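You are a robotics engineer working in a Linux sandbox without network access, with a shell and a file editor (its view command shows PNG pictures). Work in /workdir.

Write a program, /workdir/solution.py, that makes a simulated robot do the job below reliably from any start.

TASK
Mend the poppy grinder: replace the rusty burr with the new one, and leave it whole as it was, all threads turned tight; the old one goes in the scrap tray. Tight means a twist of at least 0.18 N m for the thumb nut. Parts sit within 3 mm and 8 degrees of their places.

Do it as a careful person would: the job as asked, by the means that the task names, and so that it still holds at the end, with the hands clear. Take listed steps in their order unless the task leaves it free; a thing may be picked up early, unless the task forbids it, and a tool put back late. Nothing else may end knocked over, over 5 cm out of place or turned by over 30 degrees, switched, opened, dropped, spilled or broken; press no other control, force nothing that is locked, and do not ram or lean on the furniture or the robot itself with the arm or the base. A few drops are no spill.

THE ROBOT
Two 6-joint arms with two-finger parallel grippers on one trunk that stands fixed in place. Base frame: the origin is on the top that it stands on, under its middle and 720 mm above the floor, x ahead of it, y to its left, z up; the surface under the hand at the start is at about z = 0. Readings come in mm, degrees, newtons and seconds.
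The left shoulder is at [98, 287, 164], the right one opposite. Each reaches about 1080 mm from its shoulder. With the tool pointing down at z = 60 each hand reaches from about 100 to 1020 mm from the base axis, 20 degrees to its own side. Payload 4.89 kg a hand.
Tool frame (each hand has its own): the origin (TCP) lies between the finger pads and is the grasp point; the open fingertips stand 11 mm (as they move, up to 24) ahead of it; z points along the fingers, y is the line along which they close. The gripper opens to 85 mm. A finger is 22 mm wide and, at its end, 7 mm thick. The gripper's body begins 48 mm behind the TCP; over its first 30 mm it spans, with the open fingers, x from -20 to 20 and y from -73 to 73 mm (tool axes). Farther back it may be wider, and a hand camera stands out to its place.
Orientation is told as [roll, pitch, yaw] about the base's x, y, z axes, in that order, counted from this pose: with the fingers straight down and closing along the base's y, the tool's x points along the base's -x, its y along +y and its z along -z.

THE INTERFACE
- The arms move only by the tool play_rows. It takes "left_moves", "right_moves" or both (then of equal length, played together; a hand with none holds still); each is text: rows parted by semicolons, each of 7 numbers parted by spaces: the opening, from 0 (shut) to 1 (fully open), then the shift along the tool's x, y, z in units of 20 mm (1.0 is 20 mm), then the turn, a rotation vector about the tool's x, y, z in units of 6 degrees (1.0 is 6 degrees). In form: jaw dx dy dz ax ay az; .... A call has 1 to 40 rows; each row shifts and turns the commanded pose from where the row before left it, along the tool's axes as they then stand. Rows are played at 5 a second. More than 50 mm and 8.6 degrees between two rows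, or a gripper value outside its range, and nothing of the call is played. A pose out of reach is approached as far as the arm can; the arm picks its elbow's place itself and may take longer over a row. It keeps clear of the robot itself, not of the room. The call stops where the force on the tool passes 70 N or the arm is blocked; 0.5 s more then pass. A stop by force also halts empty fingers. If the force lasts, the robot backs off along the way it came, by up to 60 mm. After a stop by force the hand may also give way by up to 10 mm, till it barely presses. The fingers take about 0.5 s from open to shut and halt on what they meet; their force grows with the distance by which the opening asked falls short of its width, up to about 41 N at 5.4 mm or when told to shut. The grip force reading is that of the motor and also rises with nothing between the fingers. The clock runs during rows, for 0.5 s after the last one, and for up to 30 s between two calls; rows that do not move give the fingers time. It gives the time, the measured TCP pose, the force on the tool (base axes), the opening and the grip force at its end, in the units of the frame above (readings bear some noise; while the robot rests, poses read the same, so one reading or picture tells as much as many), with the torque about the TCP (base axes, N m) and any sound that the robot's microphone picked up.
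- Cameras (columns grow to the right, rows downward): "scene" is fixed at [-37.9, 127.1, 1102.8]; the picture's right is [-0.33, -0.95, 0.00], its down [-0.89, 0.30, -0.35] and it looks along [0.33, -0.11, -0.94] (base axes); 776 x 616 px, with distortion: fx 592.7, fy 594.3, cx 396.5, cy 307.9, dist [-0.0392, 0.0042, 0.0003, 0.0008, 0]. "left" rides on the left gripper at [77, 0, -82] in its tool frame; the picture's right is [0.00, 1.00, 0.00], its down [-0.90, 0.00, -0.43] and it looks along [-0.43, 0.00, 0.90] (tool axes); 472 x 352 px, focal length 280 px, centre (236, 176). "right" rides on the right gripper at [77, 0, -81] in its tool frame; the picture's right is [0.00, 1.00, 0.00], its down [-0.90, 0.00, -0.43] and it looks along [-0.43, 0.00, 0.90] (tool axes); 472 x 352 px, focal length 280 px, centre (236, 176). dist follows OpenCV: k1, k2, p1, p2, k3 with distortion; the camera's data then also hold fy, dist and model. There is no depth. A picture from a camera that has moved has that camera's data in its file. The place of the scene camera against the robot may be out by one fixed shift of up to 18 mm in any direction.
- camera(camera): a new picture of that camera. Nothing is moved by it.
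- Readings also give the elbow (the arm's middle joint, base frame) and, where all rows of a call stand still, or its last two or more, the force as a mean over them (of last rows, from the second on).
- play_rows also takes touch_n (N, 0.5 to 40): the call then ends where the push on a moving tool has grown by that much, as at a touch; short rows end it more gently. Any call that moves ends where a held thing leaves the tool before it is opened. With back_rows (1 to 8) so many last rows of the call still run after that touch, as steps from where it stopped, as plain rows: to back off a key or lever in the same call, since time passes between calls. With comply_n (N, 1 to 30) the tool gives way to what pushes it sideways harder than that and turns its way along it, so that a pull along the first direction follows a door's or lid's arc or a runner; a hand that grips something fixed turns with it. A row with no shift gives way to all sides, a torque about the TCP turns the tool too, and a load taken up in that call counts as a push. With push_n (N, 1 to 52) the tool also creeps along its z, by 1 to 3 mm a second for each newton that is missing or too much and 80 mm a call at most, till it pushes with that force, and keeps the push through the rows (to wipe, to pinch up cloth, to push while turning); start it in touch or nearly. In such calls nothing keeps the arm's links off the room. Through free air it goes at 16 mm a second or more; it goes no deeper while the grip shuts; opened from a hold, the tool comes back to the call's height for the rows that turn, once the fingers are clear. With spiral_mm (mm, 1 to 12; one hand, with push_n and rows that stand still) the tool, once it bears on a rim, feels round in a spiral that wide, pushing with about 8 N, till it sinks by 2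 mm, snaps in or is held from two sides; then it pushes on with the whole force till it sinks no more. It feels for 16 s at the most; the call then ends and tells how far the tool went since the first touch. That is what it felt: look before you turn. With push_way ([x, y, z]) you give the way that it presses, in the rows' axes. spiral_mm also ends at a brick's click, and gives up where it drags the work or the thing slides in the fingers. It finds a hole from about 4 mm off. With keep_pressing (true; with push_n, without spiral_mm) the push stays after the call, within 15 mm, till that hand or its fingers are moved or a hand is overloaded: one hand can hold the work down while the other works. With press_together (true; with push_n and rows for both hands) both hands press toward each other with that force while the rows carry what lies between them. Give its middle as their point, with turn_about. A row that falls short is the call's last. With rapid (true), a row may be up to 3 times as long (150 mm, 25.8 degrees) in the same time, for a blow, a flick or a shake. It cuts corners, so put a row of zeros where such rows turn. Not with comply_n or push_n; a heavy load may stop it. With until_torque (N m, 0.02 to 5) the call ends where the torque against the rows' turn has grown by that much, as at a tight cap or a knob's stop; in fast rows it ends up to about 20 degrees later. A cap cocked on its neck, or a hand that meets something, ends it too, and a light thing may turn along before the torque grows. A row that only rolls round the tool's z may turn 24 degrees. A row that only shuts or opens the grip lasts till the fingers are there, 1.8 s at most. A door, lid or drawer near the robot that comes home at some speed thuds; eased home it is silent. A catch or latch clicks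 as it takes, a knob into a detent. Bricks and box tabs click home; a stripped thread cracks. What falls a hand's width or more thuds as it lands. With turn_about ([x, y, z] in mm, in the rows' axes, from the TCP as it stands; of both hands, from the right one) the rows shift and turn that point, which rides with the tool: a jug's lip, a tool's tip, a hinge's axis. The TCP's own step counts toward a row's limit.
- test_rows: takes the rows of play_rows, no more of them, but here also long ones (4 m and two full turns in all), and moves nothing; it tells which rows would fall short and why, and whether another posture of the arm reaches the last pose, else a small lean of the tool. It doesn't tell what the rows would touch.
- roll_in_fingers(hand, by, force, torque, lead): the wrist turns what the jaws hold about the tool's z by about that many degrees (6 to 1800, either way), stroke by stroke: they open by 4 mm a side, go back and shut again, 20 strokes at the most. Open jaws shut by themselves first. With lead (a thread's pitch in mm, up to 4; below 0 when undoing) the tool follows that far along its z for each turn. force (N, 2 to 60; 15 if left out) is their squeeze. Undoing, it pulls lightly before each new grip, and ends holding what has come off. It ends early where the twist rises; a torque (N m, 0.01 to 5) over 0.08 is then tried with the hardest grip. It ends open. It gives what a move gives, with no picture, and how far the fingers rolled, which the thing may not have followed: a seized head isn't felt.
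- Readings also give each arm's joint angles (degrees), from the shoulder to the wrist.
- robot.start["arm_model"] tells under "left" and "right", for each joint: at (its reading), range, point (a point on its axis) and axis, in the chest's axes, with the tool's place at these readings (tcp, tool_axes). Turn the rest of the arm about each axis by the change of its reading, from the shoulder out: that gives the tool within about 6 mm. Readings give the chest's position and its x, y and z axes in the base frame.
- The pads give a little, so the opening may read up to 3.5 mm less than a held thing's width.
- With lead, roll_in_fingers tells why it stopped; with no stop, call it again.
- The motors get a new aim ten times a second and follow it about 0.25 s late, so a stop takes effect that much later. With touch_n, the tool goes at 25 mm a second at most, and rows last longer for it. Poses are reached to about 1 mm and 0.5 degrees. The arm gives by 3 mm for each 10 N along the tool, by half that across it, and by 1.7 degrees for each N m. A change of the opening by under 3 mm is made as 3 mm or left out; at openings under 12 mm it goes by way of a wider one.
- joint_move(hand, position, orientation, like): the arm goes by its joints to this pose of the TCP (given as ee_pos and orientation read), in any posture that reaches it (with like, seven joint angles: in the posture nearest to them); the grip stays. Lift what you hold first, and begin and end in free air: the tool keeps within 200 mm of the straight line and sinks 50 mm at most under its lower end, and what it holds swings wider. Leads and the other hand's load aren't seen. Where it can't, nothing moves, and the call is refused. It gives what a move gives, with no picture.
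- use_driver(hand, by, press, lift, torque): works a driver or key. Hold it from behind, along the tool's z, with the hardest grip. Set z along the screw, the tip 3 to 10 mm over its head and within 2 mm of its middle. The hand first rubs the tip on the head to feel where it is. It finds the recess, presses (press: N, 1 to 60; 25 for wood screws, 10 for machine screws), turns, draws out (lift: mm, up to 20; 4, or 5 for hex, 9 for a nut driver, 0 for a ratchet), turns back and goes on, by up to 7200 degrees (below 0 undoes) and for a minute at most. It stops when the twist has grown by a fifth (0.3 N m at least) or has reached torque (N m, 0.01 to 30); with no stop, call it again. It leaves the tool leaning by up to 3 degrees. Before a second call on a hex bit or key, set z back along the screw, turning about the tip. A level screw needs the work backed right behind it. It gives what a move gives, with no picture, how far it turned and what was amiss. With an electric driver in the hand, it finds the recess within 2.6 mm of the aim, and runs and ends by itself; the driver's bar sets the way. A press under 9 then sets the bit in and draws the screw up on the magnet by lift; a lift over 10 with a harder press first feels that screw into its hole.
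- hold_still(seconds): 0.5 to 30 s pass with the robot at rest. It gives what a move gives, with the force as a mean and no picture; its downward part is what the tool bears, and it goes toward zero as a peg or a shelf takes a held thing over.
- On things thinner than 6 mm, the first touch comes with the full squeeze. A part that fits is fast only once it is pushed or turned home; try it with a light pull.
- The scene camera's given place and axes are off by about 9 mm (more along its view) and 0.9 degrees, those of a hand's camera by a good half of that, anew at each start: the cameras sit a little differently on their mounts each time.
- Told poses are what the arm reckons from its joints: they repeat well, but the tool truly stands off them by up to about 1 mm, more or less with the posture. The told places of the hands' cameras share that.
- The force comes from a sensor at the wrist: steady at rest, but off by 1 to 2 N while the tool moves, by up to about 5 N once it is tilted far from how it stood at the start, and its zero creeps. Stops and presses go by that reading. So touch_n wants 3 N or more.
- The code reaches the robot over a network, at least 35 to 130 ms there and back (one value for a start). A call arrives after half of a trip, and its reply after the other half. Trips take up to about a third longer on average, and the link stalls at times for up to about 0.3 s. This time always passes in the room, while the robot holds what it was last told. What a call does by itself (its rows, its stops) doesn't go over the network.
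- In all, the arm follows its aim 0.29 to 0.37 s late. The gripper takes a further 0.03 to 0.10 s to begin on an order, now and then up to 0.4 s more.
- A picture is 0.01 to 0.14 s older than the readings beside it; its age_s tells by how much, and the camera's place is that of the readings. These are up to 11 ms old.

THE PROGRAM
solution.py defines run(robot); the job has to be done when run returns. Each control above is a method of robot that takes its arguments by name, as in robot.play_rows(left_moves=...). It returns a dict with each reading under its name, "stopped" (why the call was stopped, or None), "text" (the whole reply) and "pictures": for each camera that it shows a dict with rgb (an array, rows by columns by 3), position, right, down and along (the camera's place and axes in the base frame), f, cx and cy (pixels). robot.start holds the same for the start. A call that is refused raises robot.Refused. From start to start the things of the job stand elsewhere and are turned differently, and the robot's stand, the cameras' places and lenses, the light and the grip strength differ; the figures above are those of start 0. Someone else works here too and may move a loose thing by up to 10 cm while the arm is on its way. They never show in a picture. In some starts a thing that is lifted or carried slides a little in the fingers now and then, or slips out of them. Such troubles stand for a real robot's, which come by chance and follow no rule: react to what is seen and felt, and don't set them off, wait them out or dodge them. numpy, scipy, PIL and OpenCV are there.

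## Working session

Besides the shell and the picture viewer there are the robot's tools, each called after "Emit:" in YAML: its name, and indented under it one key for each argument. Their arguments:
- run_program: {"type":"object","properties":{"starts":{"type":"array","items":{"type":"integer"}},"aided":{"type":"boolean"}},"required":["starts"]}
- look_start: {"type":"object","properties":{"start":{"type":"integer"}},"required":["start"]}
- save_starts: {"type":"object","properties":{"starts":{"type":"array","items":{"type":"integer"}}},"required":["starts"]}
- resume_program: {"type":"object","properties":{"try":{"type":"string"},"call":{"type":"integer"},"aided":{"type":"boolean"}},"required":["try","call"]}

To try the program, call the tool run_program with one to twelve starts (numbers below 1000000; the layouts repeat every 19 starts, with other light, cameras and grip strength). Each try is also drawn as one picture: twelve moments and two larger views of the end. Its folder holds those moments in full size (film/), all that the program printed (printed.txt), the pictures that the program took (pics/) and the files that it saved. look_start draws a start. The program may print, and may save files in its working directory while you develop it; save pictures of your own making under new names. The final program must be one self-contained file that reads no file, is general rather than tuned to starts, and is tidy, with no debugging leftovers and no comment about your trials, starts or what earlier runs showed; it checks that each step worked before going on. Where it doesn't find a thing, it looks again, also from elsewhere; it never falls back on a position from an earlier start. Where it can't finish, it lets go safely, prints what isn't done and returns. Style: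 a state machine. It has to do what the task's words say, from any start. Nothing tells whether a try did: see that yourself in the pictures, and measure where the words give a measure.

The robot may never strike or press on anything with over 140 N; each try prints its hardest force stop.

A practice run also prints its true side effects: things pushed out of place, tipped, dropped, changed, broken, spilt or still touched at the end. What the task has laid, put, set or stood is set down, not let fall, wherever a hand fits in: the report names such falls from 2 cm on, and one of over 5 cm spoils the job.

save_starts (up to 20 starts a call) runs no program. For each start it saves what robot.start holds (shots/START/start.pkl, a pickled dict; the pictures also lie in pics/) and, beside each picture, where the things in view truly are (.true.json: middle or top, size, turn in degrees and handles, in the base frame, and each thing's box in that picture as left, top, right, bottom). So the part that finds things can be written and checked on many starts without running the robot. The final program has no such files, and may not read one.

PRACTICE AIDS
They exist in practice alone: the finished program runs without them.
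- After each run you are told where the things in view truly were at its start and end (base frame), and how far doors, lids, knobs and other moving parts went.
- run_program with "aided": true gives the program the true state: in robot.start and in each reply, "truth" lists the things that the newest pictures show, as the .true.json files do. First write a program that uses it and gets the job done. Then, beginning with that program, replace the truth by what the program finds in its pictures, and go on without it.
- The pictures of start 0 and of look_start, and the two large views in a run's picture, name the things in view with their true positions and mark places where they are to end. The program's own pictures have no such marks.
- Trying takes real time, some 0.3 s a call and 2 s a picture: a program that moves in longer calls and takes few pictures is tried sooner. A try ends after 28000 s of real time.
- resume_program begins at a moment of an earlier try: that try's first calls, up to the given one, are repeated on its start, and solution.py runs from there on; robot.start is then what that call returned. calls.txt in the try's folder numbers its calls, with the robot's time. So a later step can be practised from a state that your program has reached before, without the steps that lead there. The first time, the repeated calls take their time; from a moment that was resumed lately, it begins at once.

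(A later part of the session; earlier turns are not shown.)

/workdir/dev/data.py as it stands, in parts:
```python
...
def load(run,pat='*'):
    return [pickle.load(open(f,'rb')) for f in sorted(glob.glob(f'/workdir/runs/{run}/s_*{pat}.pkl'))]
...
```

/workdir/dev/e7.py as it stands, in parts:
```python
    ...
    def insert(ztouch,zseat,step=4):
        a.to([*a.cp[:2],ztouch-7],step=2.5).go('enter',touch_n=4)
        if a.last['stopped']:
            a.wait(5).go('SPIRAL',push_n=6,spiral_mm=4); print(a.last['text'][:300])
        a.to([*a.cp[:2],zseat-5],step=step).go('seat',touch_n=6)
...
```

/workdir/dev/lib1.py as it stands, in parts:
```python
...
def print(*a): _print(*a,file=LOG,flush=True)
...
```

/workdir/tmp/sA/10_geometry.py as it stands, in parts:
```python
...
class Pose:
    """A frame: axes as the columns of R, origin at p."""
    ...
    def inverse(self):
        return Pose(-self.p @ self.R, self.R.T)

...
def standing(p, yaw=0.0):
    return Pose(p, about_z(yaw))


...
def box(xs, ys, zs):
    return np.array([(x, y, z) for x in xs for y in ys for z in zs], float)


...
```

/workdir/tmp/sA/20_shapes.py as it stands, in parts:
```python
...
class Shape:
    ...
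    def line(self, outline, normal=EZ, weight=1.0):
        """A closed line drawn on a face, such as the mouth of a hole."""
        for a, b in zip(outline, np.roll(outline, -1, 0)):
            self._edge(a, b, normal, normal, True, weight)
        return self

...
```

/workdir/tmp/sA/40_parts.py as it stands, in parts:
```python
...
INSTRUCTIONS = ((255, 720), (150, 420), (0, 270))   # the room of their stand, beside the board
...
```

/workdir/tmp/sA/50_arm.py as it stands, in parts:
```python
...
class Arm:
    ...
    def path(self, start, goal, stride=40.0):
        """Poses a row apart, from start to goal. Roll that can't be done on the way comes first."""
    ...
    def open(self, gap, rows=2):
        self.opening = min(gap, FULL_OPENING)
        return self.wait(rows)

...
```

```bash
cd /workdir && cat src/40_parts.py; cat dev/build.sh dev/ed.py dev/wrap.py dev/inject.py dev/plan_any.py dev/plan_hop.py dev/brief.sh
```

```text
# --------------------------------------------------------------------------
# The things of the job. Each one's origin is the middle of its underside;
# the grinder's is under its post, with x along the crank.
# --------------------------------------------------------------------------

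BOARD = (-220, 220, -80, 230)
BOARD_TOP = 12.0
INSTRUCTIONS = ((255, 720), (150, 420), (0, 270))   # the room of their stand, beside the board
PLATE = (-74.7, 74.7, -69.5, 59.5)
PLATE_TOP = 25.6
HOPPER = 52.3           # its radius
DISH = ((20, 23.5, 49.5), (52, 61.5, 76.5))     # radii in the hopper, and the heights there
POST_TOP = 112.0
KNOB = 85.3             # how far out the crank's knob is
PITCH = 1.25
TRAY = (-47, 47, -40, 40)
TRAY_FLOOR = 4.0
ALL, OVERHANG, POST, NONE = slice(6), slice(3, 6), slice(5, 6), slice(0)    # of the grinder's pieces
UNSEEN = (0, 0, 0)      # the weights of a piece that only hides others and stands in the way


def lathed(*profile, x=0.0, sides=28):
    """The outlines of a round piece, from pairs of radius and height."""
    return [circle(radius, z, x, sides) for radius, z in profile]


def grinder_shape():
    """Its pieces are the plate, the housing, the spout, two for the hopper, and the post."""
    shape = Shape(4, "blue")
    shape.piece(*(rectangle(*PLATE, z, 19.6) for z in (BOARD_TOP, PLATE_TOP)), creases=False)
    shape.piece(*lathed((34, PLATE_TOP), (34, 60)), weights=UNSEEN)
    shape.piece(*(rectangle(-14, 14, 30, 62, z) for z in (PLATE_TOP, 45)), weights=UNSEEN)
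    shape.piece(*lathed((34, 60), (43, 67)), weights=UNSEEN)
    shape.piece(*lathed((43, 67), (HOPPER, 74.1), sides=72), weights=(0, 0, 2))
    shape.piece(*lathed((4, 52), (4, POST_TOP), sides=8), weights=UNSEEN)
    return shape.spot("blue", [(x, y, PLATE_TOP) for x in (-64, 64) for y in (-58, -35, 25, 48)])


def whole_grinder_shape():
    shape = grinder_shape()
    shape.piece(*lathed((15.2, 77), (15.2, 89)), weights=UNSEEN)
    shape.piece(*lathed((16, 106), (16, 118)), weights=(0, 1, 3), creases=False)
    shape.line(circle(4.5, 118, sides=12), weight=2)
    shape.piece(*(rectangle(0, 90, -7, 7, z) for z in (80, 87)), weights=UNSEEN)
    shape.piece(*lathed((11.4, 94), (11.4, 113), x=KNOB), weights=UNSEEN)
    return shape.spot("red", circle(4, 114, KNOB, 3), weight=0.5)


def tray_shape():
    shape = Shape(4, "steel")
    shape.piece(*(rectangle(-49.5, 49.5, -42, 42, z, 11) for z in (0, 21)), weights=(0, 0, 1))
    shape.line(rectangle(-47.5, 47.5, -40, 40, 21, 9))
    walls = [box((-50, 50), (38, 42), (0, 22)), box((46, 50), (-42, 42), (0, 22))]
    shape.hulls = [wall * [side, side, 1] for wall in walls for side in (-1, 1)]
    return shape.spot("steel", rectangle(-25, 25, -18, 18, 21, 12)[::2])


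def ring_shape(radius, low, high, bore, colour):
    shape = Shape(2, colour).piece(*lathed((radius, low), (radius, high)), colour=colour)
    for z, normal in ((high, EZ), (low, -EZ)):
        shape.line(circle(bore, z, sides=14), normal)
        shape.spot(colour, circle((radius + bore) / 2, z, sides=10), normal)
    return shape


def collar_shape():
    shape = ring_shape(12, 1.4, 12.6, 4.7, "brass")
    shape.hulls.append(circle(11, 0))
    return shape


def nut_shape():
    shape = ring_shape(16, 3.9, 16.2, 4.4, "black")
    shape.piece(*lathed((8.3, 0), (8.3, 3.9)), weights=(0.5, 1, 0))
    return shape.line(circle(4.4, 0, sides=14), -EZ)


def crank_shape():
    shape = Shape(2.5, "red").piece(*lathed((15.2, 0), (15.2, 12)))
    for z, normal in ((12, EZ), (0, -EZ)):
        shape.line(hexagon(16.6, z), normal).spot("steel", circle(12.5, z, sides=8), normal, 0.3)
    shape.piece(*(rectangle(12, 92, -6.3, 6.3, z, 4) for z in (5.5, 10.8)), weights=(0.6, 0, 0.6),
                creases=False)
    shape.piece(*lathed((7.5, 10.8), (11.4, 17), (11.4, 34.5), (9.2, 38), x=KNOB, sides=16),
                creases=False, colour="red")
    shape.hulls.append(circle(5, 0, KNOB, 8))
    return shape.spot("red", circle(5, 38, KNOB, 4))


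def burr_shape(colour):
    shape = Shape(2, colour)
    shape.piece(*lathed((20.5, 0), (22, 4.5), (13.6, 25.5)), weights=(0.7, 1, 0), colour=colour)
    shape.piece(*lathed((11.8, 25.5), (11.8, 38.3)), weights=(0.5, 1, 1), colour=colour)
    shape.piece(hexagon(16.1, 38.3), hexagon(16.1, 49.1), weights=(0.5, 1, 1), facets=True)
    for z, normal in ((49.1, EZ), (0, -EZ)):
        shape.line(circle(4.4, z, sides=14), normal, 2).spot("hole", circle(1, z, sides=3), normal)
    return shape.spot(colour or "steel", circle(6.5, 49.1, sides=6), weight=0.5)


def mounted_burr_shape(colour):
    """What shows of a burr that sits on the post, down in the hopper."""
    shape = Shape(1.5).piece(*lathed((11.8, 25.5), (11.8, 38.3)), weights=(0, 1, 1))
    shape.piece(hexagon(16.1, 38.3), hexagon(16.1, 49.1), weights=(0.7, 1, 1), facets=True)
    shape.piece(*lathed((4.2, 49.1), (4.2, 73), sides=12), weights=(1, 0, 0))
    return shape.spot(colour or "steel", circle(6.5, 49.1, sides=8))


class Thing:
    """Something loose. It looks the same after a turn by period; 0 means round.
    falls are the rotation vectors to the other ways in which it can lie on level ground."""

    def __init__(self, name, shape, period, falls=()):
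        self.name, self.shape, self.period, self.falls = name, shape, period, falls
        self.pose = None        # None while it is held or lost
        self.last_place = None

    def middle(self, pose):
        return pose(self.shape.middle)

    def note(self, pose):
        self.pose, self.last_place = pose, self.middle(pose)

    def turned(self, R, period=360):
        """Its resting poses for R, turned about the vertical in fine enough steps."""
        step = min(20.0, 900 / self.shape.size)
        return [self.shape.resting(about_z(yaw) @ R) for yaw in np.arange(0, period or 1, step)]

    def upright(self):
        return self.turned(np.eye(3), self.period)

    def fallen(self):
        return [rest for fall in self.falls for rest in self.turned(rotation(fall))]

    def tumbled(self):
        """For each way in which it may be propped up, its poses."""
        if self.period == 360:
            turns = [rotation(EY * pitch) @ rotation(EX * roll)
                     for pitch in (-30, -10, 10, 30) for roll in range(0, 360, 45)]
        else:
            turns = [rotation(EY * tilt) for tilt in range(15, 180, 17)]
        return [self.turned(R) for R in turns]

    def levelled(self, R):
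        """The rotation nearest to R in which it can lie on level ground."""
        ups = [EZ] + [rotation(fall)[2] for fall in self.falls]
        if self.period < 360:
            ups = [about_z(heading(R[2]) - heading(up)) @ up for up in ups]
        return tipping(R @ max(ups, key=lambda up: up @ R[2])).T @ R


class Part(Thing):
    """A part of the grinder.

    seat: its height on the post. grip, width: the height of the TCP over its
    origin and the opening when it is held upright, with the hand turned by
    twist against it. handle, girth: where it is taken to be set upright.
    pinches: other places to take it by, each with its line of closing and width.
    """

    def __init__(self, name, shape, period, seat, grip, width, twist, handle, girth, falls, pinches,
                 mounted_shape=None, reversible=False):
        super().__init__(name, shape, period, falls)
        self.seat, self.grip, self.width, self.twist = seat, grip, width, twist
        self.handle, self.girth, self.pinches = vec(*handle), girth, pinches
        self.mounted_shape, self.reversible = mounted_shape or shape, reversible

    def turned_over(self, pose):
        return pose @ Pose(self.handle, rotation(EY * 180)) @ Pose(-self.handle)

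    def right_way_up(self, pose):
        return self.turned_over(pose) if self.reversible and pose.tilt > 90 else pose

    def note(self, pose):
        super().note(self.right_way_up(pose))


def burr(name, colour):
    return Part(name, burr_shape(colour), 60, seat=39, grip=63, width=16, twist=30,
                handle=(0, 0, 39.5), girth=23.5, falls=[EY * 105],
                pinches=[((0, 0, 24.5), EZ, 48.5)], mounted_shape=mounted_burr_shape(colour))


def crank():
    return Part("crank", crank_shape(), 360, seat=77, grip=25, width=30.5, twist=180,
                handle=(KNOB, 0, 27), girth=22.5,
                falls=[EX * 90, EX * -90, EX * 73, EX * -73, EY * 163],
                pinches=[((0, 0, 6), EZ, 12), ((0, 0, 6), EY, 30.5), ((45, 0, 8), EZ, 5),
                         ((45, 0, 8), EY, 12.5)])


def collar():
    return Part("collar", collar_shape(), 0, seat=89, grip=25.7, width=23, twist=0,
                handle=(0, 0, 6.5), girth=23, falls=[EY * 90], pinches=[((0, 0, 6.5), EZ, 12.3)],
                reversible=True)


def thumb_nut():
    return Part("thumb nut", nut_shape(), 0, seat=102, grip=24.7, width=30.7, twist=0,
                handle=(0, 0, 10), girth=30.7, falls=[EY * 90, EY * 180],
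                pinches=[((0, 0, 8), EZ, 15.7)])


#!/bin/bash
# build.sh [extra dev files...]: without arguments the final program
cd /workdir; cat src/[0-9]*.py "$@" > solution.py; python3 -m py_compile solution.py && wc -l solution.py
def sub(f, a, b, n=1):
    f='/workdir/src/'+f if not f.startswith(('/','dev')) else f
    s=open(f).read(); assert s.count(a)>=1, (f,a); assert n!=1 or s.count(a)==1, (f,a,s.count(a)); open(f,'w').write(s.replace(a,b))
def between(f, a, b, new):
    f='/workdir/src/'+f
    s=open(f).read(); i=s.index(a); j=s.index(b,i) if b else len(s); open(f,'w').write(s[:i]+new+s[j:])


# ---- dev wrapper ----
import pickle, time, traceback, builtins
LOG = open('log.txt', 'w')
def log(*a): builtins.print(*a, file=LOG, flush=True)
def print(*a): builtins.print(*a); log('!!', *a)
SHORT = {'thumb nut':'nut','thrust collar':'collar','poppy grinder crank':'crank','rusty burr':'old','new burr':'new','scrap tray':'tray'}
MINE = {'thumb nut':'nut','collar':'collar','crank':'crank','rusty burr':'old','new burr':'new','scrap tray':'tray'}
TRUTH, DEV = {}, dict(n=0, shots=0, state='')
def f1(v): return ' '.join('%.1f' % x for x in np.ravel(v))
class Proxy:
    def __init__(s, r): s._r = r; s.start = r.start; s.Refused = r.Refused
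    def __getattr__(s, name):
        def call(**k):
            r = getattr(s._r, name)(**k); DEV['n'] += 1
            if name == 'camera':
                DEV['truth'] = r.get('truth')
                for t in r.get('truth') or []:
                    if t['name'] in SHORT and 'centre' in t:
                        n = SHORT[t['name']]; o = TRUTH.get(n); TRUTH[n] = t
                        if not o or np.abs(np.subtract(o['centre'], t['centre'])).max() > 1.5 or abs(o['tilt'] - t['tilt']) > 1 or (n == 'crank' and o['yaw'] != t['yaw']):
                            log('        #', n, f1(t['centre']), 'yaw', t['yaw'], 'tilt', t['tilt'], t['foot_top_z'])
            else:
                h = 'left' if 'left_moves' in k else 'right'
                opt = ','.join('%s=%s' % (a, b) for a, b in k.items() if 'moves' not in a)
                rows = k.get(h + '_moves', '').count(';') + 1
                log('%3d %5.1f r%-2d' % (DEV['n'], r['t'], rows), f1(r[h+'_ee_pos']), '|', f1(r[h+'_orientation']), '| F', f1(r[h+'_wrist_force']), '| Tz', r[h+'_wrist_torque'][2], '| g', r[h+'_finger_gap'], opt, (r['stopped'] or '').split('): ')[-1][:40], r.get('sound', ''), r.get('the right tool went since the first touch', ''))
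            return r
        return call
def _err(thing, pose):
    t = TRUTH.get(MINE[thing.name])
    if not t or pose is None: return ''
    return 'err ' + f1(thing.middle(pose) - t['centre']) + (' dyaw %.1f' % wrap(pose.yaw - t['yaw'], thing.period) if thing.period else '')
def _show(name):
    old = getattr(Bench, name)
    def new(self, thing, *a):
        t0 = time.process_time()
        found = old(thing, *a) if name == 'spot_in_hand' else old(self, thing, *a)
        if found is None: log('      ', name, thing.name, 'None')
        else: log('      ', name, thing.name, f1(found.pose.p), 'yaw %.1f tilt %.1f' % (found.pose.yaw, found.pose.tilt), 's %.2f e %.2f c %.2f v %.2f' % (found.score, *found.support), _err(thing, found.pose), '%.1fs' % (time.process_time() - t0))
        return found
    setattr(Bench, name, new)
for _n in ('spot', 'refine', 'spot_on_post', 'spot_in_hand'): _show(_n)
_grip = Worker.grip
def _grip2(self, part, g):
    if g.cost: log('       grasp', part.name, 'w %.0f lean %.0f->%.0f cost %.0f spare %.0f aside %s' % (g.width, g.hand.tilt, g.lean, g.cost, g.spare, f1(g.aside)))
    return _grip(self, part, g)
Worker.grip = _grip2
_look = Worker.look
def _look2(self):
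    v = _look(self); DEV['shots'] += 1; b = self.bench; P = lambda p: None if p is None else (p.p, p.R)
    pic = dict(v.picture); pic['rgb'] = cv2.imencode('.png', pic['rgb'])[1]
    pickle.dump(dict(pic=pic, hand=P(v.hand), gap=self.arm.gap, truth=DEV.get('truth'), state=DEV['state'], grinder=P(b.grinder), board=P(b.board), lens=(P(b.lens.offset), b.lens.gain), poses=[P(t.pose) for t in b.things], load=self.load and self.load.name, hold=P(self.hold)), open('v_%03d.pkl' % DEV['shots'], 'wb'))
    log('%3d   shot %d' % (DEV['n'], DEV['shots']))
    return v
Worker.look = _look2
def _state(name):
    old = getattr(Job, name)
    def new(self):
        DEV['state'] = name
        if name != 'choose': log('==', name, self.part.name if self.part else '')
        try: r = old(self)
        except (Trouble, Stuck): raise
        except Exception: log('!! EXC', traceback.format_exc()); raise
        if name == 'survey': log('   grinder', f1(self.bench.grinder.p), '%.1f' % self.bench.grinder.yaw, 'crank %.1f' % self.crank_yaw, 'lens', f1(self.bench.lens.offset.p), f1(rotation_vector(self.bench.lens.offset.R)))
        return r
    setattr(Job, name, new)
for _s in State:
    if _s is not State.END: _state(_s.name.lower())
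def run(robot):
    try:
        job = Job(Proxy(robot)); DEV['job'] = job
        job.run()
    except Exception:
        log(traceback.format_exc()); raise
    finally:
        builtins.print('cpu %.0f' % time.process_time())


# ---- dev fault injection: drop carried parts ----
_follow, _play, _travel = Arm.follow, Arm.play, Worker.travel
INJ = dict(plan=None, poses=[], armed=False)
def _follow2(self, poses):
    poses = list(poses); INJ['poses'] += poses
    return _follow(self, poses)
def _travel2(self, goal, opening=60.0):
    if INJ['plan'] is None:
        rng = INJ['rng'] = np.random.default_rng(int(self.robot.start['pictures']['right']['rgb'].sum()) + SALT)
        INJ['plan'] = make_plan(rng); log('   plan', INJ['plan'])
    key = (self.load.name, DEV['state']) if self.load else None
    INJ['armed'] = key in INJ['plan'] and DEV['state'] != 'give_up' and apart(goal.p, self.arm.aim.p) > 60 and key
    try: return _travel(self, goal, opening)
    finally: INJ['armed'] = False
def _play2(self, **options):
    poses, INJ['poses'] = INJ['poses'], []
    if not INJ['armed']: return _play(self, **options)
    mode = INJ['plan'].pop(INJ['armed']); INJ['armed'] = False; rng = INJ['rng']; job = DEV['job']
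    d = np.array([apart(p.p, job.bench.grinder.p) for p in poses])
    moving = [k for k in range(1, len(poses) - 1) if np.linalg.norm(poses[k].p - poses[k - 1].p) > 3]
    if mode == 'hopper':
        want = rng.uniform(15, 55); self.rows = []
        far = poses[int(np.argmax(d))]; near = poses[int(np.argmin(d))]
        top = max(p.p[2] for p in poses)
        self.aim = self.hand; self.rise(max(0, top - self.aim.p[2]))
        self.to(Pose(at_height(job.bench.grinder.p + want * unit(at_height(far.p - job.bench.grinder.p, 0)), top), near.R)).wait(1)
        self.open(self.gap + 12, 2)
    else:
        k = int(rng.choice(moving)); wide = '%.4f' % ((self.gap + 12) / 85)
        self.rows = self.rows[:k] + [' '.join([wide] + r.split()[1:]) for r in self.rows[k:k + 2]]
        self.aim = poses[len(self.rows) - 1]
    self.close(); _play(self); INJ['poses'] = []
    log('   INJECTED', mode)
    self.aim = self.hand
    raise Trouble('injected slip')
Arm.follow, Arm.play, Worker.travel = _follow2, _play2, _travel2
CARRIES = [('thumb nut', 'put_aside'), ('collar', 'put_aside'), ('crank', 'put_aside'), ('rusty burr', 'scrap'),
           ('new burr', 'mount'), ('crank', 'mount'), ('collar', 'mount'), ('thumb nut', 'mount')]
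SALT = 0
def make_plan(rng):
    return {CARRIES[k]: 'any' for k in rng.choice(8, 3, replace=False)}
SALT = 1
def make_plan(rng):
    ks = rng.choice(8, 3, replace=False)
    return {CARRIES[k]: mode for k, mode in zip(ks, ('hopper', 'hopper', 'any'))}
#!/bin/bash
# brief.sh RUN PATTERN [lines] [nth]: the log from the nth match on, without routine moves
awk -v p="$2" -v k="${4:-1}" '$0~p{n++} n>=k' /workdir/runs/$1/log.txt | grep -E '^(==|!!)|^ +#|grasp|spot|refine|left the tool|INJ|shot|touch|push' | sed 's/^ *//; s/  */ /g; s/the held thing left the tool.*/LEFT/; s/ [0-9.]*s$//' | awk '/ shot /{s=$3; next} {if(s&&/^(spot|refine)/){printf "[%s] ",s}; print}' | cut -c1-140 | head -${3:-30}
```

```bash
cd /workdir && sed -n 330,385p src/60_job.py; cat dev/mock.py dev/hop.py dev/v2.py; ls runs | tail -30
```

```text
        if crank and abs(wrap(crank.yaw - self.crank_yaw)) > 6.5:
            self.amiss.add(bench.crank)
        self.check_tray()
        if self.amiss or not self.scrapped:
            raise Trouble("the work doesn't pass")
        self.withdraw()
        print(f"Done: the new burr is in, the thumb nut is tightened to {TORQUE} N m"
              " and the rusty burr is in the scrap tray.")
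        return State.END

    # When things go wrong

    def recover(self):
        """Get clear, with the load if that is still held and comes freely."""
        worker, arm = self.worker, self.arm
        self.post_in_doubt |= self.near_post()
        if worker.load and worker.grips(worker.grasp.width):
            way = POST_TOP + HEADROOM - worker.load_pose.p[2] if self.near_post() else 25
            if not arm.rise(max(way, 5), 5).play(touch_n=20):
                return State.PUT_ASIDE
        if worker.load:
            worker.load.last_place = at_height(worker.load.middle(worker.load_pose), 30)
            worker.load, self.post_in_doubt = None, True
        arm.open(max(arm.gap + CLEARANCE, 45)).rise(max(5, min(70, 180 - arm.aim.p[2])), 15).play()
        return State.CHOOSE

    def take_stock(self):
        """See where the grinder stands, and what has become of the part last worked on."""
        part = self.part
        self.follow_grinder()
        if part not in self.strays and (part.pose is None or part in self.stack):
            seen = self.worker.see_on_post(part, self.crank_yaw)
            if seen is None:
                self.find_dropped(part)
            else:
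                part.note(seen)
                if part not in self.stack:
                    self.stack.append(part)
                    self.amiss.add(part)
        self.post_in_doubt = False
        return State.CHOOSE

    def find_dropped(self, part):
        """Find a part that has fallen, and what it may have knocked against."""
        bench, worker = self.bench, self.worker
        self.stack = [other for other in self.stack if other is not part]
        self.amiss.discard(part)
        self.strays.append(part)
        part.pose = None
        worker.measure(part)
        for thing in bench.things:
            if (thing not in [part, *self.stack] and thing.pose is not None
                    and apart(thing.last_place, part.last_place) < 90 + thing.shape.size):
                worker.locate(thing)

    def follow_grinder(self):
"""Kinematic stand-in for the robot and the vision, to shake out the logic offline."""
import sys,glob,pickle,time
for f in sorted(glob.glob('/workdir/src/[0-9]*.py')): exec(compile(open(f).read(),f,'exec'))
class Mock:
    class Refused(Exception): pass
    def __init__(s,k,post,g,tray,new,tilt=0):
        s.start=pickle.load(open(f'/workdir/shots/{k}/start.pkl','rb')); s.r=dict(s.start); s.t=0; s.calls=0; s.shots=0
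        s.hand={h:Arm(s,h).hand for h in('left','right')}; s.gap=85.; s.G=standing((*post,0),g); s.held=None
        s.P={'rusty burr':s.G@Pose((0,0,39)),'crank':s.G@Pose((0,0,77)),'collar':s.G@Pose((0,0,89)),'thumb nut':s.G@Pose((0,0,102)),
             'scrap tray':s.G@Pose((*tray,12)),'new burr':s.G@Pose((*new,12 if not tilt else 3),rotation(EY*-tilt)@about_z(17))}
        s.thread=102.; s.b=Bench(); s.b.board=s.b.grinder=s.G; s.T={t.name:t for t in s.b.things}; s.torque=0; s.maxtw=0; s.hook=None
    def camera(s,camera):
        s.shots+=1; h=s.hand['right']; return {'pictures':{'right':dict(rgb=np.zeros((36,48,3),np.uint8),f=28.,cx=24,cy=18,position=h(CAMERA),right=h.R[:,1]*-1,down=h.R@[-.9,0,-.43],along=h.R@[.43,0,-.9])}}
    def roll_in_fingers(s,**k): s.t+=14; return s.read('the twist at the wrist rose to the torque asked for')
    def read(s,stop):
        r=dict(s.r,stopped=stop,t=s.t)
        for h,p in s.hand.items():
            lag=0
            if h=='right' and s.held=='thumb nut' and s.thread: lag=(p@s.hold).p[2]-s.thread
            r[h+'_ee_pos']=p.p-lag*EZ; r[h+'_orientation']=Rotation.from_matrix(p.R).as_euler('xyz',degrees=True)
        r['right_finger_gap']=s.gap; r['right_wrist_torque']=[0,0,s.torque]; return r
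    def play_rows(s,touch_n=0,until_torque=0,push_n=0,spiral_mm=0,**k):
        (key,text),=k.items(); h=key[:-6]; rows=[np.array(r.split(),float) for r in text.split(';')]; assert 1<=len(rows)<=40; s.calls+=1; s.t+=.5
        for r in rows:
            d=r[1:4]*20; w=r[4:]*6; s.t+=.2
            assert np.linalg.norm(d)<=50 and (np.linalg.norm(w)<=8.6 or (np.abs(w[:2]).max()<1e-4 and np.linalg.norm(d)<1e-3 and abs(w[2])<=24)),r
            old=s.hand[h]; s.hand[h]=H=old@Pose(FINGERS_DOWN@d,rotation(FINGERS_DOWN@w))
            if h=='left': continue
            a=Arm(s,h); s.maxtw=max(s.maxtw,abs(a.twist(H)))
            if r[0]>0:
                if s.held and not (s.held=='thumb nut' and s.thread):
                    P=s.P[s.held]
                    if P.tilt<10: s.P[s.held]=standing(P.p,P.yaw)
                s.gap=r[0]*85; s.held=None; s.torque=0
            elif not s.held and s.gap>0:
                s.gap=0
                for n,P in sorted(s.P.items(),key=lambda e:-e[1].p[2]):
                    T=s.T[n]
                    if n=='scrap tray': continue
                    if np.linalg.norm(P((0,0,T.grip))-H.p)<5 and H.tilt<4: s.held,s.gap=n,T.width
                    elif np.linalg.norm(P(T.handle)-H((0,0,-15)))<7: s.held,s.gap=n,T.girth
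                    if s.held: s.hold=H.inverse()@P; break
            if s.held=='thumb nut' and s.thread:
                s.thread-=PITCH*w[2]/360; s.P[s.held]=Pose(at_height(s.G.p,s.thread)); s.torque=max(0,102-s.thread)*1.2
                if s.thread>109.4 and w[2]<0: s.thread=None; s.hold=H.inverse()@s.P[s.held]
                if until_torque and s.torque>until_torque: return s.read('torque')
            elif s.held:
                T=s.T[s.held]; P=s.P[s.held]=H@s.hold; on=apart(P.p,s.G.p)<2
                s.b.tray.pose=s.P['scrap tray']
                under=(T.seat+(7.4 if T.name=='thumb nut' else 0))-P.p[2] if on else s.b.ground(T.middle(P),T)-P(T.shape.corners)[:,2].min()
                if touch_n and under>0 and H.p[2]<old.p[2]: s.hand[h]=raised(H,under); s.P[s.held]=raised(P,under); return s.read('touch')
                if on and T.name=='thumb nut' and under>.5 and w[2]>0: s.thread=109.4
                if s.hook and s.hook(s): s.held=None; s.gap=0; return s.read('the held thing left the tool')
        return s.read(None)
def install(m):
    S=lambda p:Sighting(p,Support(1,1,1),1,1)
    Bench.spot_grinder=lambda b,*a:S(m.G); Bench.learn_colour_cast=lambda b,v:None
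    Bench.spot=lambda b,t,v,mid,r:S(m.P[t.name]) if apart(t.middle(m.P[t.name]),mid)<r else None
    Bench.refine=lambda b,t,p,v:S(m.P[t.name]); Bench.spot_in_hand=lambda b,t,v,e:S(m.P[t.name])
    Bench.spot_on_post=lambda b,t,v,y:S(m.P[t.name]) if apart(m.P[t.name].p,m.G.p)<3 else None
    View.support=lambda v,s,p:Support(1,1,1); globals()['calibrate']=lambda s,p,v,l:p
def go(m,verbose=False):
    install(m); j=Job(m); t0=time.time()
    if verbose:
        for st in State:
            if st.name in('END','CHOOSE'): continue
            def wrapit(f,n):
                def g(): r=f(); print('%.0f'%m.t,n,j.part and j.part.name,m.hand['right'].p.round(),round(m.hand['right'].yaw),round(m.hand['right'].tilt), (j.part and m.G.inverse()(m.P[j.part.name].p).round())); return r
                return g
            setattr(j,st.name.lower(),wrapit(getattr(j,st.name.lower()),st.name))
    j.run(); print('  t %.0f calls %d shots %d twist %.0f cpu %.1f'%(m.t,m.calls,m.shots,m.maxtw,time.time()-t0),{n:m.G.inverse()(P.p).round().tolist() for n,P in m.P.items() if n!='scrap tray'},round(m.P['crank'].yaw-m.G.yaw))
if __name__=='__main__':
    go(Mock(0,(240,40),-94,(-125,158),(-238,71),22),True)
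    go(Mock(10,(293,156),-90,(-155,170),(-171,63)))
    go(Mock(14,(159,36),-93,(-219,106),(-146,-35)))
    go(Mock(17,(264,61),-96,(-218,118),(131,-43)))
import sys; sys.path.insert(0,'dev')
from reg import *
import collections
if not os.path.exists('tmp/hop.pkl') or os.environ.get('NEW'):
    C=[]
    for run in sorted(os.path.basename(d) for d in glob.glob('runs/01[2-9]_*')):
        cnt=collections.Counter()
        for n,kind,name,rest in cases(run):
            if kind!='spot' or name=='scrap tray': continue
            d=pickle.load(open('runs/%s/v_%03d.pkl'%(run,n),'rb')); tr=[t for t in d['truth'] or [] if t['name']==TN[name]]
            if not tr: continue
            tr=tr[0]; c=tr['centre']
            if apart(c,d['grinder'][0])<60 and c[2]>60 and tr['tilt']>10 and d['hand'][0][2]<175 and apart(d['hand'][0],c)<45:
                key=(name,round(tr['tilt']/10)); cnt[key]+=1
                if cnt[key]<=(3 if 'burr' not in name else 5): C.append((run,n,name))
    pickle.dump(C,open('tmp/hop.pkl','wb'))
C=pickle.load(open('tmp/hop.pkl','rb')); st=collections.defaultdict(list)
for run,n,name in C:
    if len(sys.argv)>1 and sys.argv[1] not in name: continue
    b,v=shot(run,n); t={t.name:t for t in b.things}[name]; t.pose=None; tr=v.truth[TN[name]]; t0=time.process_time()
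    f=b.spot(t,v,np.array(tr['centre'])+[6,-5,0],25); s,e,dt=line(t,f,tr)
    st[name].append((credible(f) and e<6 and abs(dt)<10,credible(f) and e<12,time.process_time()-t0))
    if os.environ.get('V') and not st[name][-1][0]: print(run,n,name,s)
for k,a in st.items(): a=np.array(a,float); print(k,len(a),'good %d near %d'%tuple(a[:,:2].sum(0)),'cpu %.1f'%a[:,2].mean())
"""Helpers for the v_NNN.pkl shots of the dev wrapper."""
import sys,glob,pickle; sys.path.insert(0,'/workdir/dev')
from mont import mont
for f in sorted(glob.glob('/workdir/src/[0-9]*.py')): exec(compile(open(f).read(),f,'exec'))
def P(t): return None if t is None else Pose(t[0],t[1])
def shot(run,n):
    d=pickle.load(open('/workdir/runs/%s/v_%03d.pkl'%(run,n),'rb'))
    pic=dict(d['pic']); pic['rgb']=cv2.imdecode(pic['rgb'],1)
    b=Bench(); b.lens.offset=P(d['lens'][0]); b.lens.gain=d['lens'][1]; b.grinder=P(d['grinder']); b.board=P(d.get('board') or d['grinder'])
    for t,p in zip(b.things,d['poses']):
        if p is not None: t.note(P(p))
    h=P(d['hand']); v=View(pic,h,[h(c) for c in finger_boxes(d['gap'])],b.lens); v.d=d
    v.truth={t['name']:t for t in d['truth'] or [] if 'centre' in t}
    return b,v
def draw(v,items,X=None,mm=60,size=450,mask=False):
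    rgb=v.rgb[:,:,::-1].copy()
    if mask: rgb[v.free==0]=rgb[v.free==0]//2+np.array([90,0,0],np.uint8)
    if X is None: k=size/472; u=np.array([236,176.]); W,H=size,int(size*352/472)
    else: X=np.array(X,float); u=v.project(X); k=size/2/(mm*v.scale(X)); W=H=size
    M=np.array([[k,0,W/2-k*u[0]],[0,k,H/2-k*u[1]]]); im=cv2.warpAffine(rgb,M,(W,H),flags=cv2.INTER_CUBIC)
    for sh,po in items:
        _,px,_,_=v.outline(sh,po)
        if len(px)==0: continue
        for p,ok in zip(px,v.shows(px)):
            q=M@np.append(p,1); cv2.circle(im,tuple(np.round(q*16).astype(int)),16,(0,255,0) if ok else (0,0,255),-1,cv2.LINE_AA,4)
    return im
012_start106
012_start107
012_start108
012_start109
012_start110
012_start111
013_start112
013_start113
013_start114
013_start115
013_start116
013_start117
013_start118
013_start119
013_start120
013_start121
013_start122
013_start123
014_start114
014_start118
014_start119
014_start120
014_start122
014_start123
014_start124
014_start125
014_start126
014_start127
014_start128
014_start129
```

```bash
cd /workdir && ls; ls shots | head -30; python3 -c "
import pickle,glob
f=sorted(glob.glob('shots/*/start.pkl'))
for g in f[:2]:
    s=pickle.load(open(g,'rb'))
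    print(g, s['arm_model']['right'], s['right_joint angles'], s['right_elbow'], s['chest position'])
"
```

```text
__pycache__
dev
pics
runs
shots
solution.py
src
start0
tmp
0
1
10
11
12
13
14
15
16
17
18
2
3
4
5
6
7
8
9
shots/0/start.pkl {'at': [27.22, 5.44, 0.0, 80.3, 85.75, 89.97, 27.23], 'range': [[-170.0, 170.0], [-95.0, 112.0], [0.0, 0.0], [2.0, 164.0], [-66.0, 273.0], [-170.0, 170.0], [-175.0, 175.0]], 'point': [[60.0, -420.0, 0.0], [-3.1, -297.3, 0.0], [-3.1, -297.3, 0.0], [92.6, -395.3, 423.1], [440.2, -216.5, 452.2], [382.1, -103.6, 452.2], [471.1, -57.8, 352.2]], 'axis': [[0.0, 0.0, 1.0], [-0.4575, 0.8892, 0.0], [0.0, 0.0, 0.0], [-0.4575, 0.8892, 0.0], [0.4575, -0.8892, 0.0], [-0.8892, -0.4575, -0.0002], [-0.0001, 0.0005, -1.0]], 'slides': [False, False, False, False, False, False, False], 'tcp': [471.0, -57.7, 210.2], 'tool_axes': [[-1.0, 0.0, 0.0001], [0.0, 1.0, 0.0005], [-0.0001, 0.0005, -1.0]]} [27.2, 5.4, 0.0, 80.3, 85.8, 90.0, 27.2] [93.0, -394.9, 586.9] [-0.0, -0.2, 163.9]
shots/1/start.pkl {'at': [18.86, 10.1, 0.0, 85.32, 95.47, 89.63, 18.81], 'range': [[-170.0, 170.0], [-95.0, 112.0], [0.0, 0.0], [2.0, 164.0], [-66.0, 273.0], [-170.0, 170.0], [-175.0, 175.0]], 'point': [[60.0, -420.0, 0.0], [15.4, -289.4, 0.0], [15.4, -289.4, 0.0], [128.3, -389.3, 418.4], [497.6, -263.1, 381.4], [456.5, -142.9, 381.4], [551.0, -110.0, 281.5]], 'axis': [[0.0, 0.0, 1.0], [-0.3233, 0.9463, 0.0], [0.0, 0.0, 0.0], [-0.3233, 0.9463, 0.0], [0.3233, -0.9463, 0.0], [-0.9463, -0.3233, -0.0009], [-0.0012, 0.0064, -1.0]], 'slides': [False, False, False, False, False, False, False], 'tcp': [550.9, -109.0, 139.5], 'tool_axes': [[-1.0, -0.001, 0.0012], [-0.001, 1.0, 0.0064], [-0.0012, 0.0064, -1.0]]} [18.9, 10.1, 0.0, 85.3, 95.5, 89.6, 18.8] [128.0, -388.9, 582.1] [-0.0, 0.1, 164.0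]
```

```bash
cd /workdir && ls shots/0 shots/0/pics; python3 - <<'E'
import json,glob,numpy as np,math
for k in range(19):
    f=glob.glob(f'shots/{k}/pics/*scene*.true.json')[0]
    d=json.load(open(f))
    T=d if isinstance(d,list) else d.get('things',d)
    if k==0: print(json.dumps(T)[:2500])
E
```

```text
shots/0:
pics
start.pkl

shots/0/pics:
000_left.json
000_left.png
000_left.true.json
000_right.json
000_right.png
000_right.true.json
000_scene.json
000_scene.png
000_scene.true.json
[{"name": "new burr", "centre": [327.0, 272.0, 31.0], "size": [43.0, 41.0, 49.0], "yaw": -41.0, "tilt": 25, "foot_top_z": [-4.0, 66.0], "box": [243, 359, 273, 382]}, {"name": "poppy grinder crank", "centre": [237.0, -1.0, 96.0], "size": [110.0, 31.0, 38.0], "yaw": -94.0, "tilt": 0, "foot_top_z": [77.0, 115.0], "box": [378, 341, 440, 374]}, {"name": "thumb nut", "centre": [240.0, 40.0, 110.0], "size": [32.0, 32.0, 16.0], "yaw": -94.0, "tilt": 0, "foot_top_z": [102.0, 118.0], "box": [376, 350, 396, 370]}, {"name": "rusty burr", "centre": [240.0, 40.0, 64.0], "size": [43.0, 41.0, 49.0], "yaw": -94.0, "tilt": 0, "foot_top_z": [39.0, 88.0], "box": [375, 365, 399, 381]}, {"name": "scrap tray", "top": [406.0, 154.0, 16.0], "size": [90.0, 74.0], "yaw": 101.0}, {"name": "scrap tray", "centre": [406.0, 154.0, 23.0], "size": [100.0, 85.0, 22.0], "yaw": 101.0, "tilt": 0, "foot_top_z": [12.0, 34.0], "box": [273, 284, 336, 343]}, {"name": "poppy grinder board", "centre": [314.0, 35.0, 6.0], "size": [440.0, 310.0, 12.0], "yaw": -94.0, "tilt": 0, "foot_top_z": [0.0, 12.0], "box": [251, 242, 510, 446]}, {"name": "poppy grinder", "centre": [235.0, 41.0, 62.0], "size": [150.0, 130.0, 100.0], "yaw": -94.0, "tilt": 0, "foot_top_z": [12.0, 112.0], "box": [343, 336, 434, 418]}]
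```

View /workdir/start0/pics/000_scene.png

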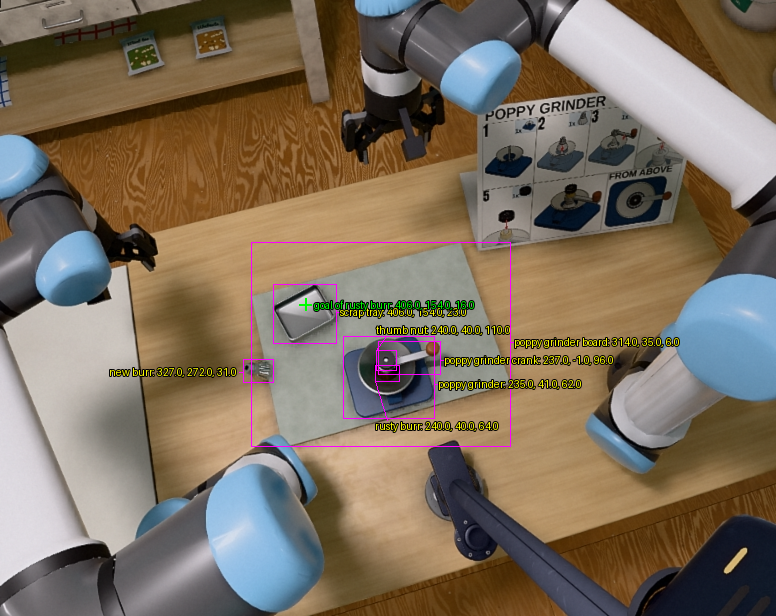

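```bash
cd /workdir && cat dev/mont.py | head -20; python3 - <<'E'
import json,glob,numpy as np,math,pickle,cv2,sys
sys.path.insert(0,'dev')
from v2 import *
ims=[]
for k in range(19):
    s=pickle.load(open(f'shots/{k}/start.pkl','rb')); p=s['pictures']['scene']
    T=json.load(open(f'shots/{k}/pics/000_scene.true.json')); T=T if isinstance(T,list) else T['things']
    names={t['name'] for c in ('scene','left','right') for t in (lambda d:d if isinstance(d,list) else d['things'])(json.load(open(f'shots/{k}/pics/000_{c}.true.json')))}
    nut=[t for t in T if t['name']=='thumb nut']
    if not nut: print(k,'no nut'); continue
    G=standing((*nut[0]['centre'][:2],0),nut[0]['yaw'])
    cam=Pose(p['position'],np.column_stack([p['right'],p['down'],p['along']]))
    im=p['rgb'][:,:,::-1].copy()
    B=G(box(*INSTRUCTIONS)); c=cam.inverse()(B); u=c[:,:2]/c[:,2:]*p['f']+[p['cx'],p['cy']]
    for i in range(8):
        for j in (1,2,4):
            if not i&j: cv2.line(im,tuple(u[i].astype(int).tolist()),tuple(u[i|j].astype(int).tolist()),(0,255,0) if not i&1 and j!=1 else (0,0,255),1)
    ims.append(cv2.resize(im[0:420,300:776],None,fx=.8,fy=.8)); 
    if k==0: print(names)
while len(ims)%5: ims.append(ims[0]*0)
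cv2.imwrite('tmp/o.png',np.vstack([np.hstack(ims[i:i+5]) for i in range(0,len(ims),5)]))
E
cat runs/014_start118/*.txt | grep -i -E "leaflet|instruc" | head
```

```text
import sys,cv2,numpy as np,os
def mont(files,out,cols=3,scale=1.0,crop=None):
    ims=[]
    for f in files:
        im=cv2.imread(f) if isinstance(f,str) else f
        if crop: im=im[crop[1]:crop[3],crop[0]:crop[2]]
        im=cv2.resize(im,None,fx=scale,fy=scale,interpolation=cv2.INTER_CUBIC if scale>1 else cv2.INTER_AREA)
        if isinstance(f,str): cv2.putText(im,os.path.basename(f)[:-4],(4,16),0,.55,(0,0,255),2)
        ims.append(im)
    h=max(i.shape[0] for i in ims); w=max(i.shape[1] for i in ims)
    rows=(len(ims)+cols-1)//cols
    c=np.zeros((rows*h,cols*w,3),np.uint8)
    for j,im in enumerate(ims): c[(j//cols)*h:(j//cols)*h+im.shape[0],(j%cols)*w:(j%cols)*w+im.shape[1]]=im
    cv2.imwrite(out,c)
if __name__=='__main__':
    mont(sys.argv[4:],sys.argv[1],int(sys.argv[2]),float(sys.argv[3]))
{'thumb nut', 'rusty burr', 'scrap tray', 'poppy grinder crank', 'poppy grinder board', 'poppy grinder', 'new burr'}
```

View /workdir/tmp/o.png

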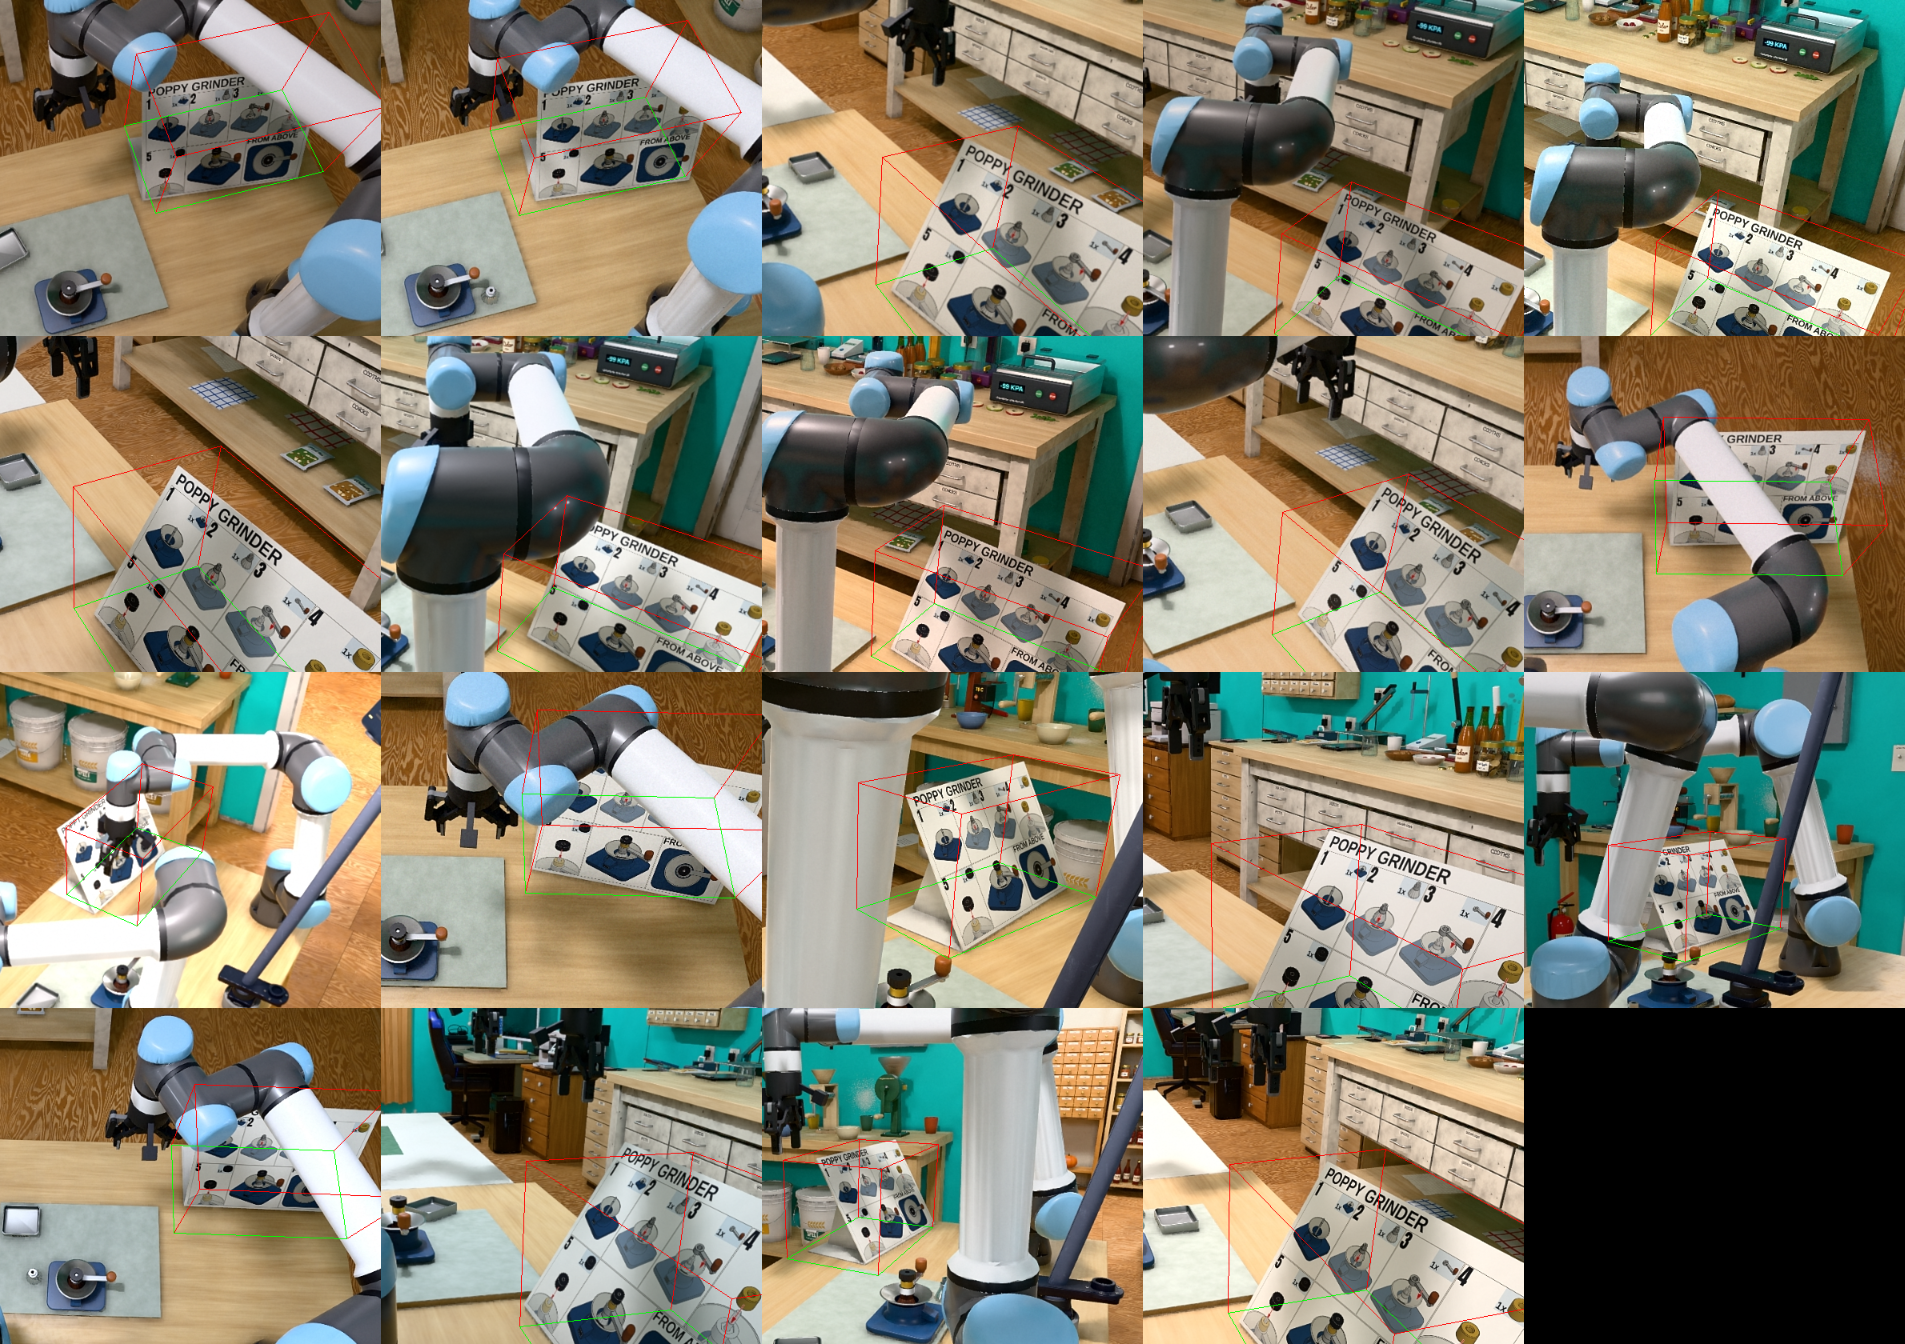

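```bash
cd /workdir && python3 - <<'E'
import json,glob,numpy as np,math,pickle,cv2,sys
sys.path.insert(0,'dev')
from v2 import *
TL={2:(965,140),5:(178,466),8:(1383,483),9:(1673,427),12:(906,793),13:(1325,830),16:(624,1144),17:(815,1152),18:(1323,1160),0:(142,82)}
BL={0:(145,199),1:(536,200),2:(892,289),5:(99,616),8:(1301,628),9:(1673,545),11:(530,871),12:(962,952),13:(1259,956),15:(183,1207),16:(549,1309),17:(855,1268),18:(1243,1317)}
TR={9:(1864,431),12:(1024,762),17:(895,1141)}; BR={0:(299,178),1:(684,176),12:(1075,897),17:(936,1229),9:(1838,541)}
for k in BL:
    s=pickle.load(open(f'shots/{k}/start.pkl','rb')); p=s['pictures']['scene']
    T=json.load(open(f'shots/{k}/pics/000_scene.true.json'))
    nut=[t for t in T if t['name']=='thumb nut']
    G=standing((*nut[0]['centre'][:2],0),nut[0]['yaw'])
    cam=G.inverse()@Pose(p['position'],np.column_stack([p['right'],p['down'],p['along']]))
    K=np.array([[p['f'],0,p['cx']],[0,p.get('fy',p['f']),p['cy']],[0,0,1]])
    def ray(u):
        q=np.array([[[300+(u[0]-381*(k%5))/.8,(u[1]-336*(k//5))/.8]]]); q=cv2.undistortPoints(q,K,np.array(p.get('dist',[0]*5),float))[0,0]
        return cam.R@[*q,1]
    r=ray(BL[k]); b=cam.p+r*(4-cam.p[2])/r[2]; out=[k,b.round()]
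    if k in TL: r=ray(TL[k]); out.append((cam.p+r*(b[0]-cam.p[0])/r[0]).round())
    if k in BR: r=ray(BR[k]); b=cam.p+r*(4-cam.p[2])/r[2]; out+=['R',b.round()]
    if k in TR: r=ray(TR[k]); out.append((cam.p+r*(b[0]-cam.p[0])/r[0]).round())
    print(*out, 'G',G.p,G.yaw)
E
```

```text
Traceback (most recent call last):
  File "<stdin>", line 10, in <module>
TypeError: string indices must be integers, not 'str'
```

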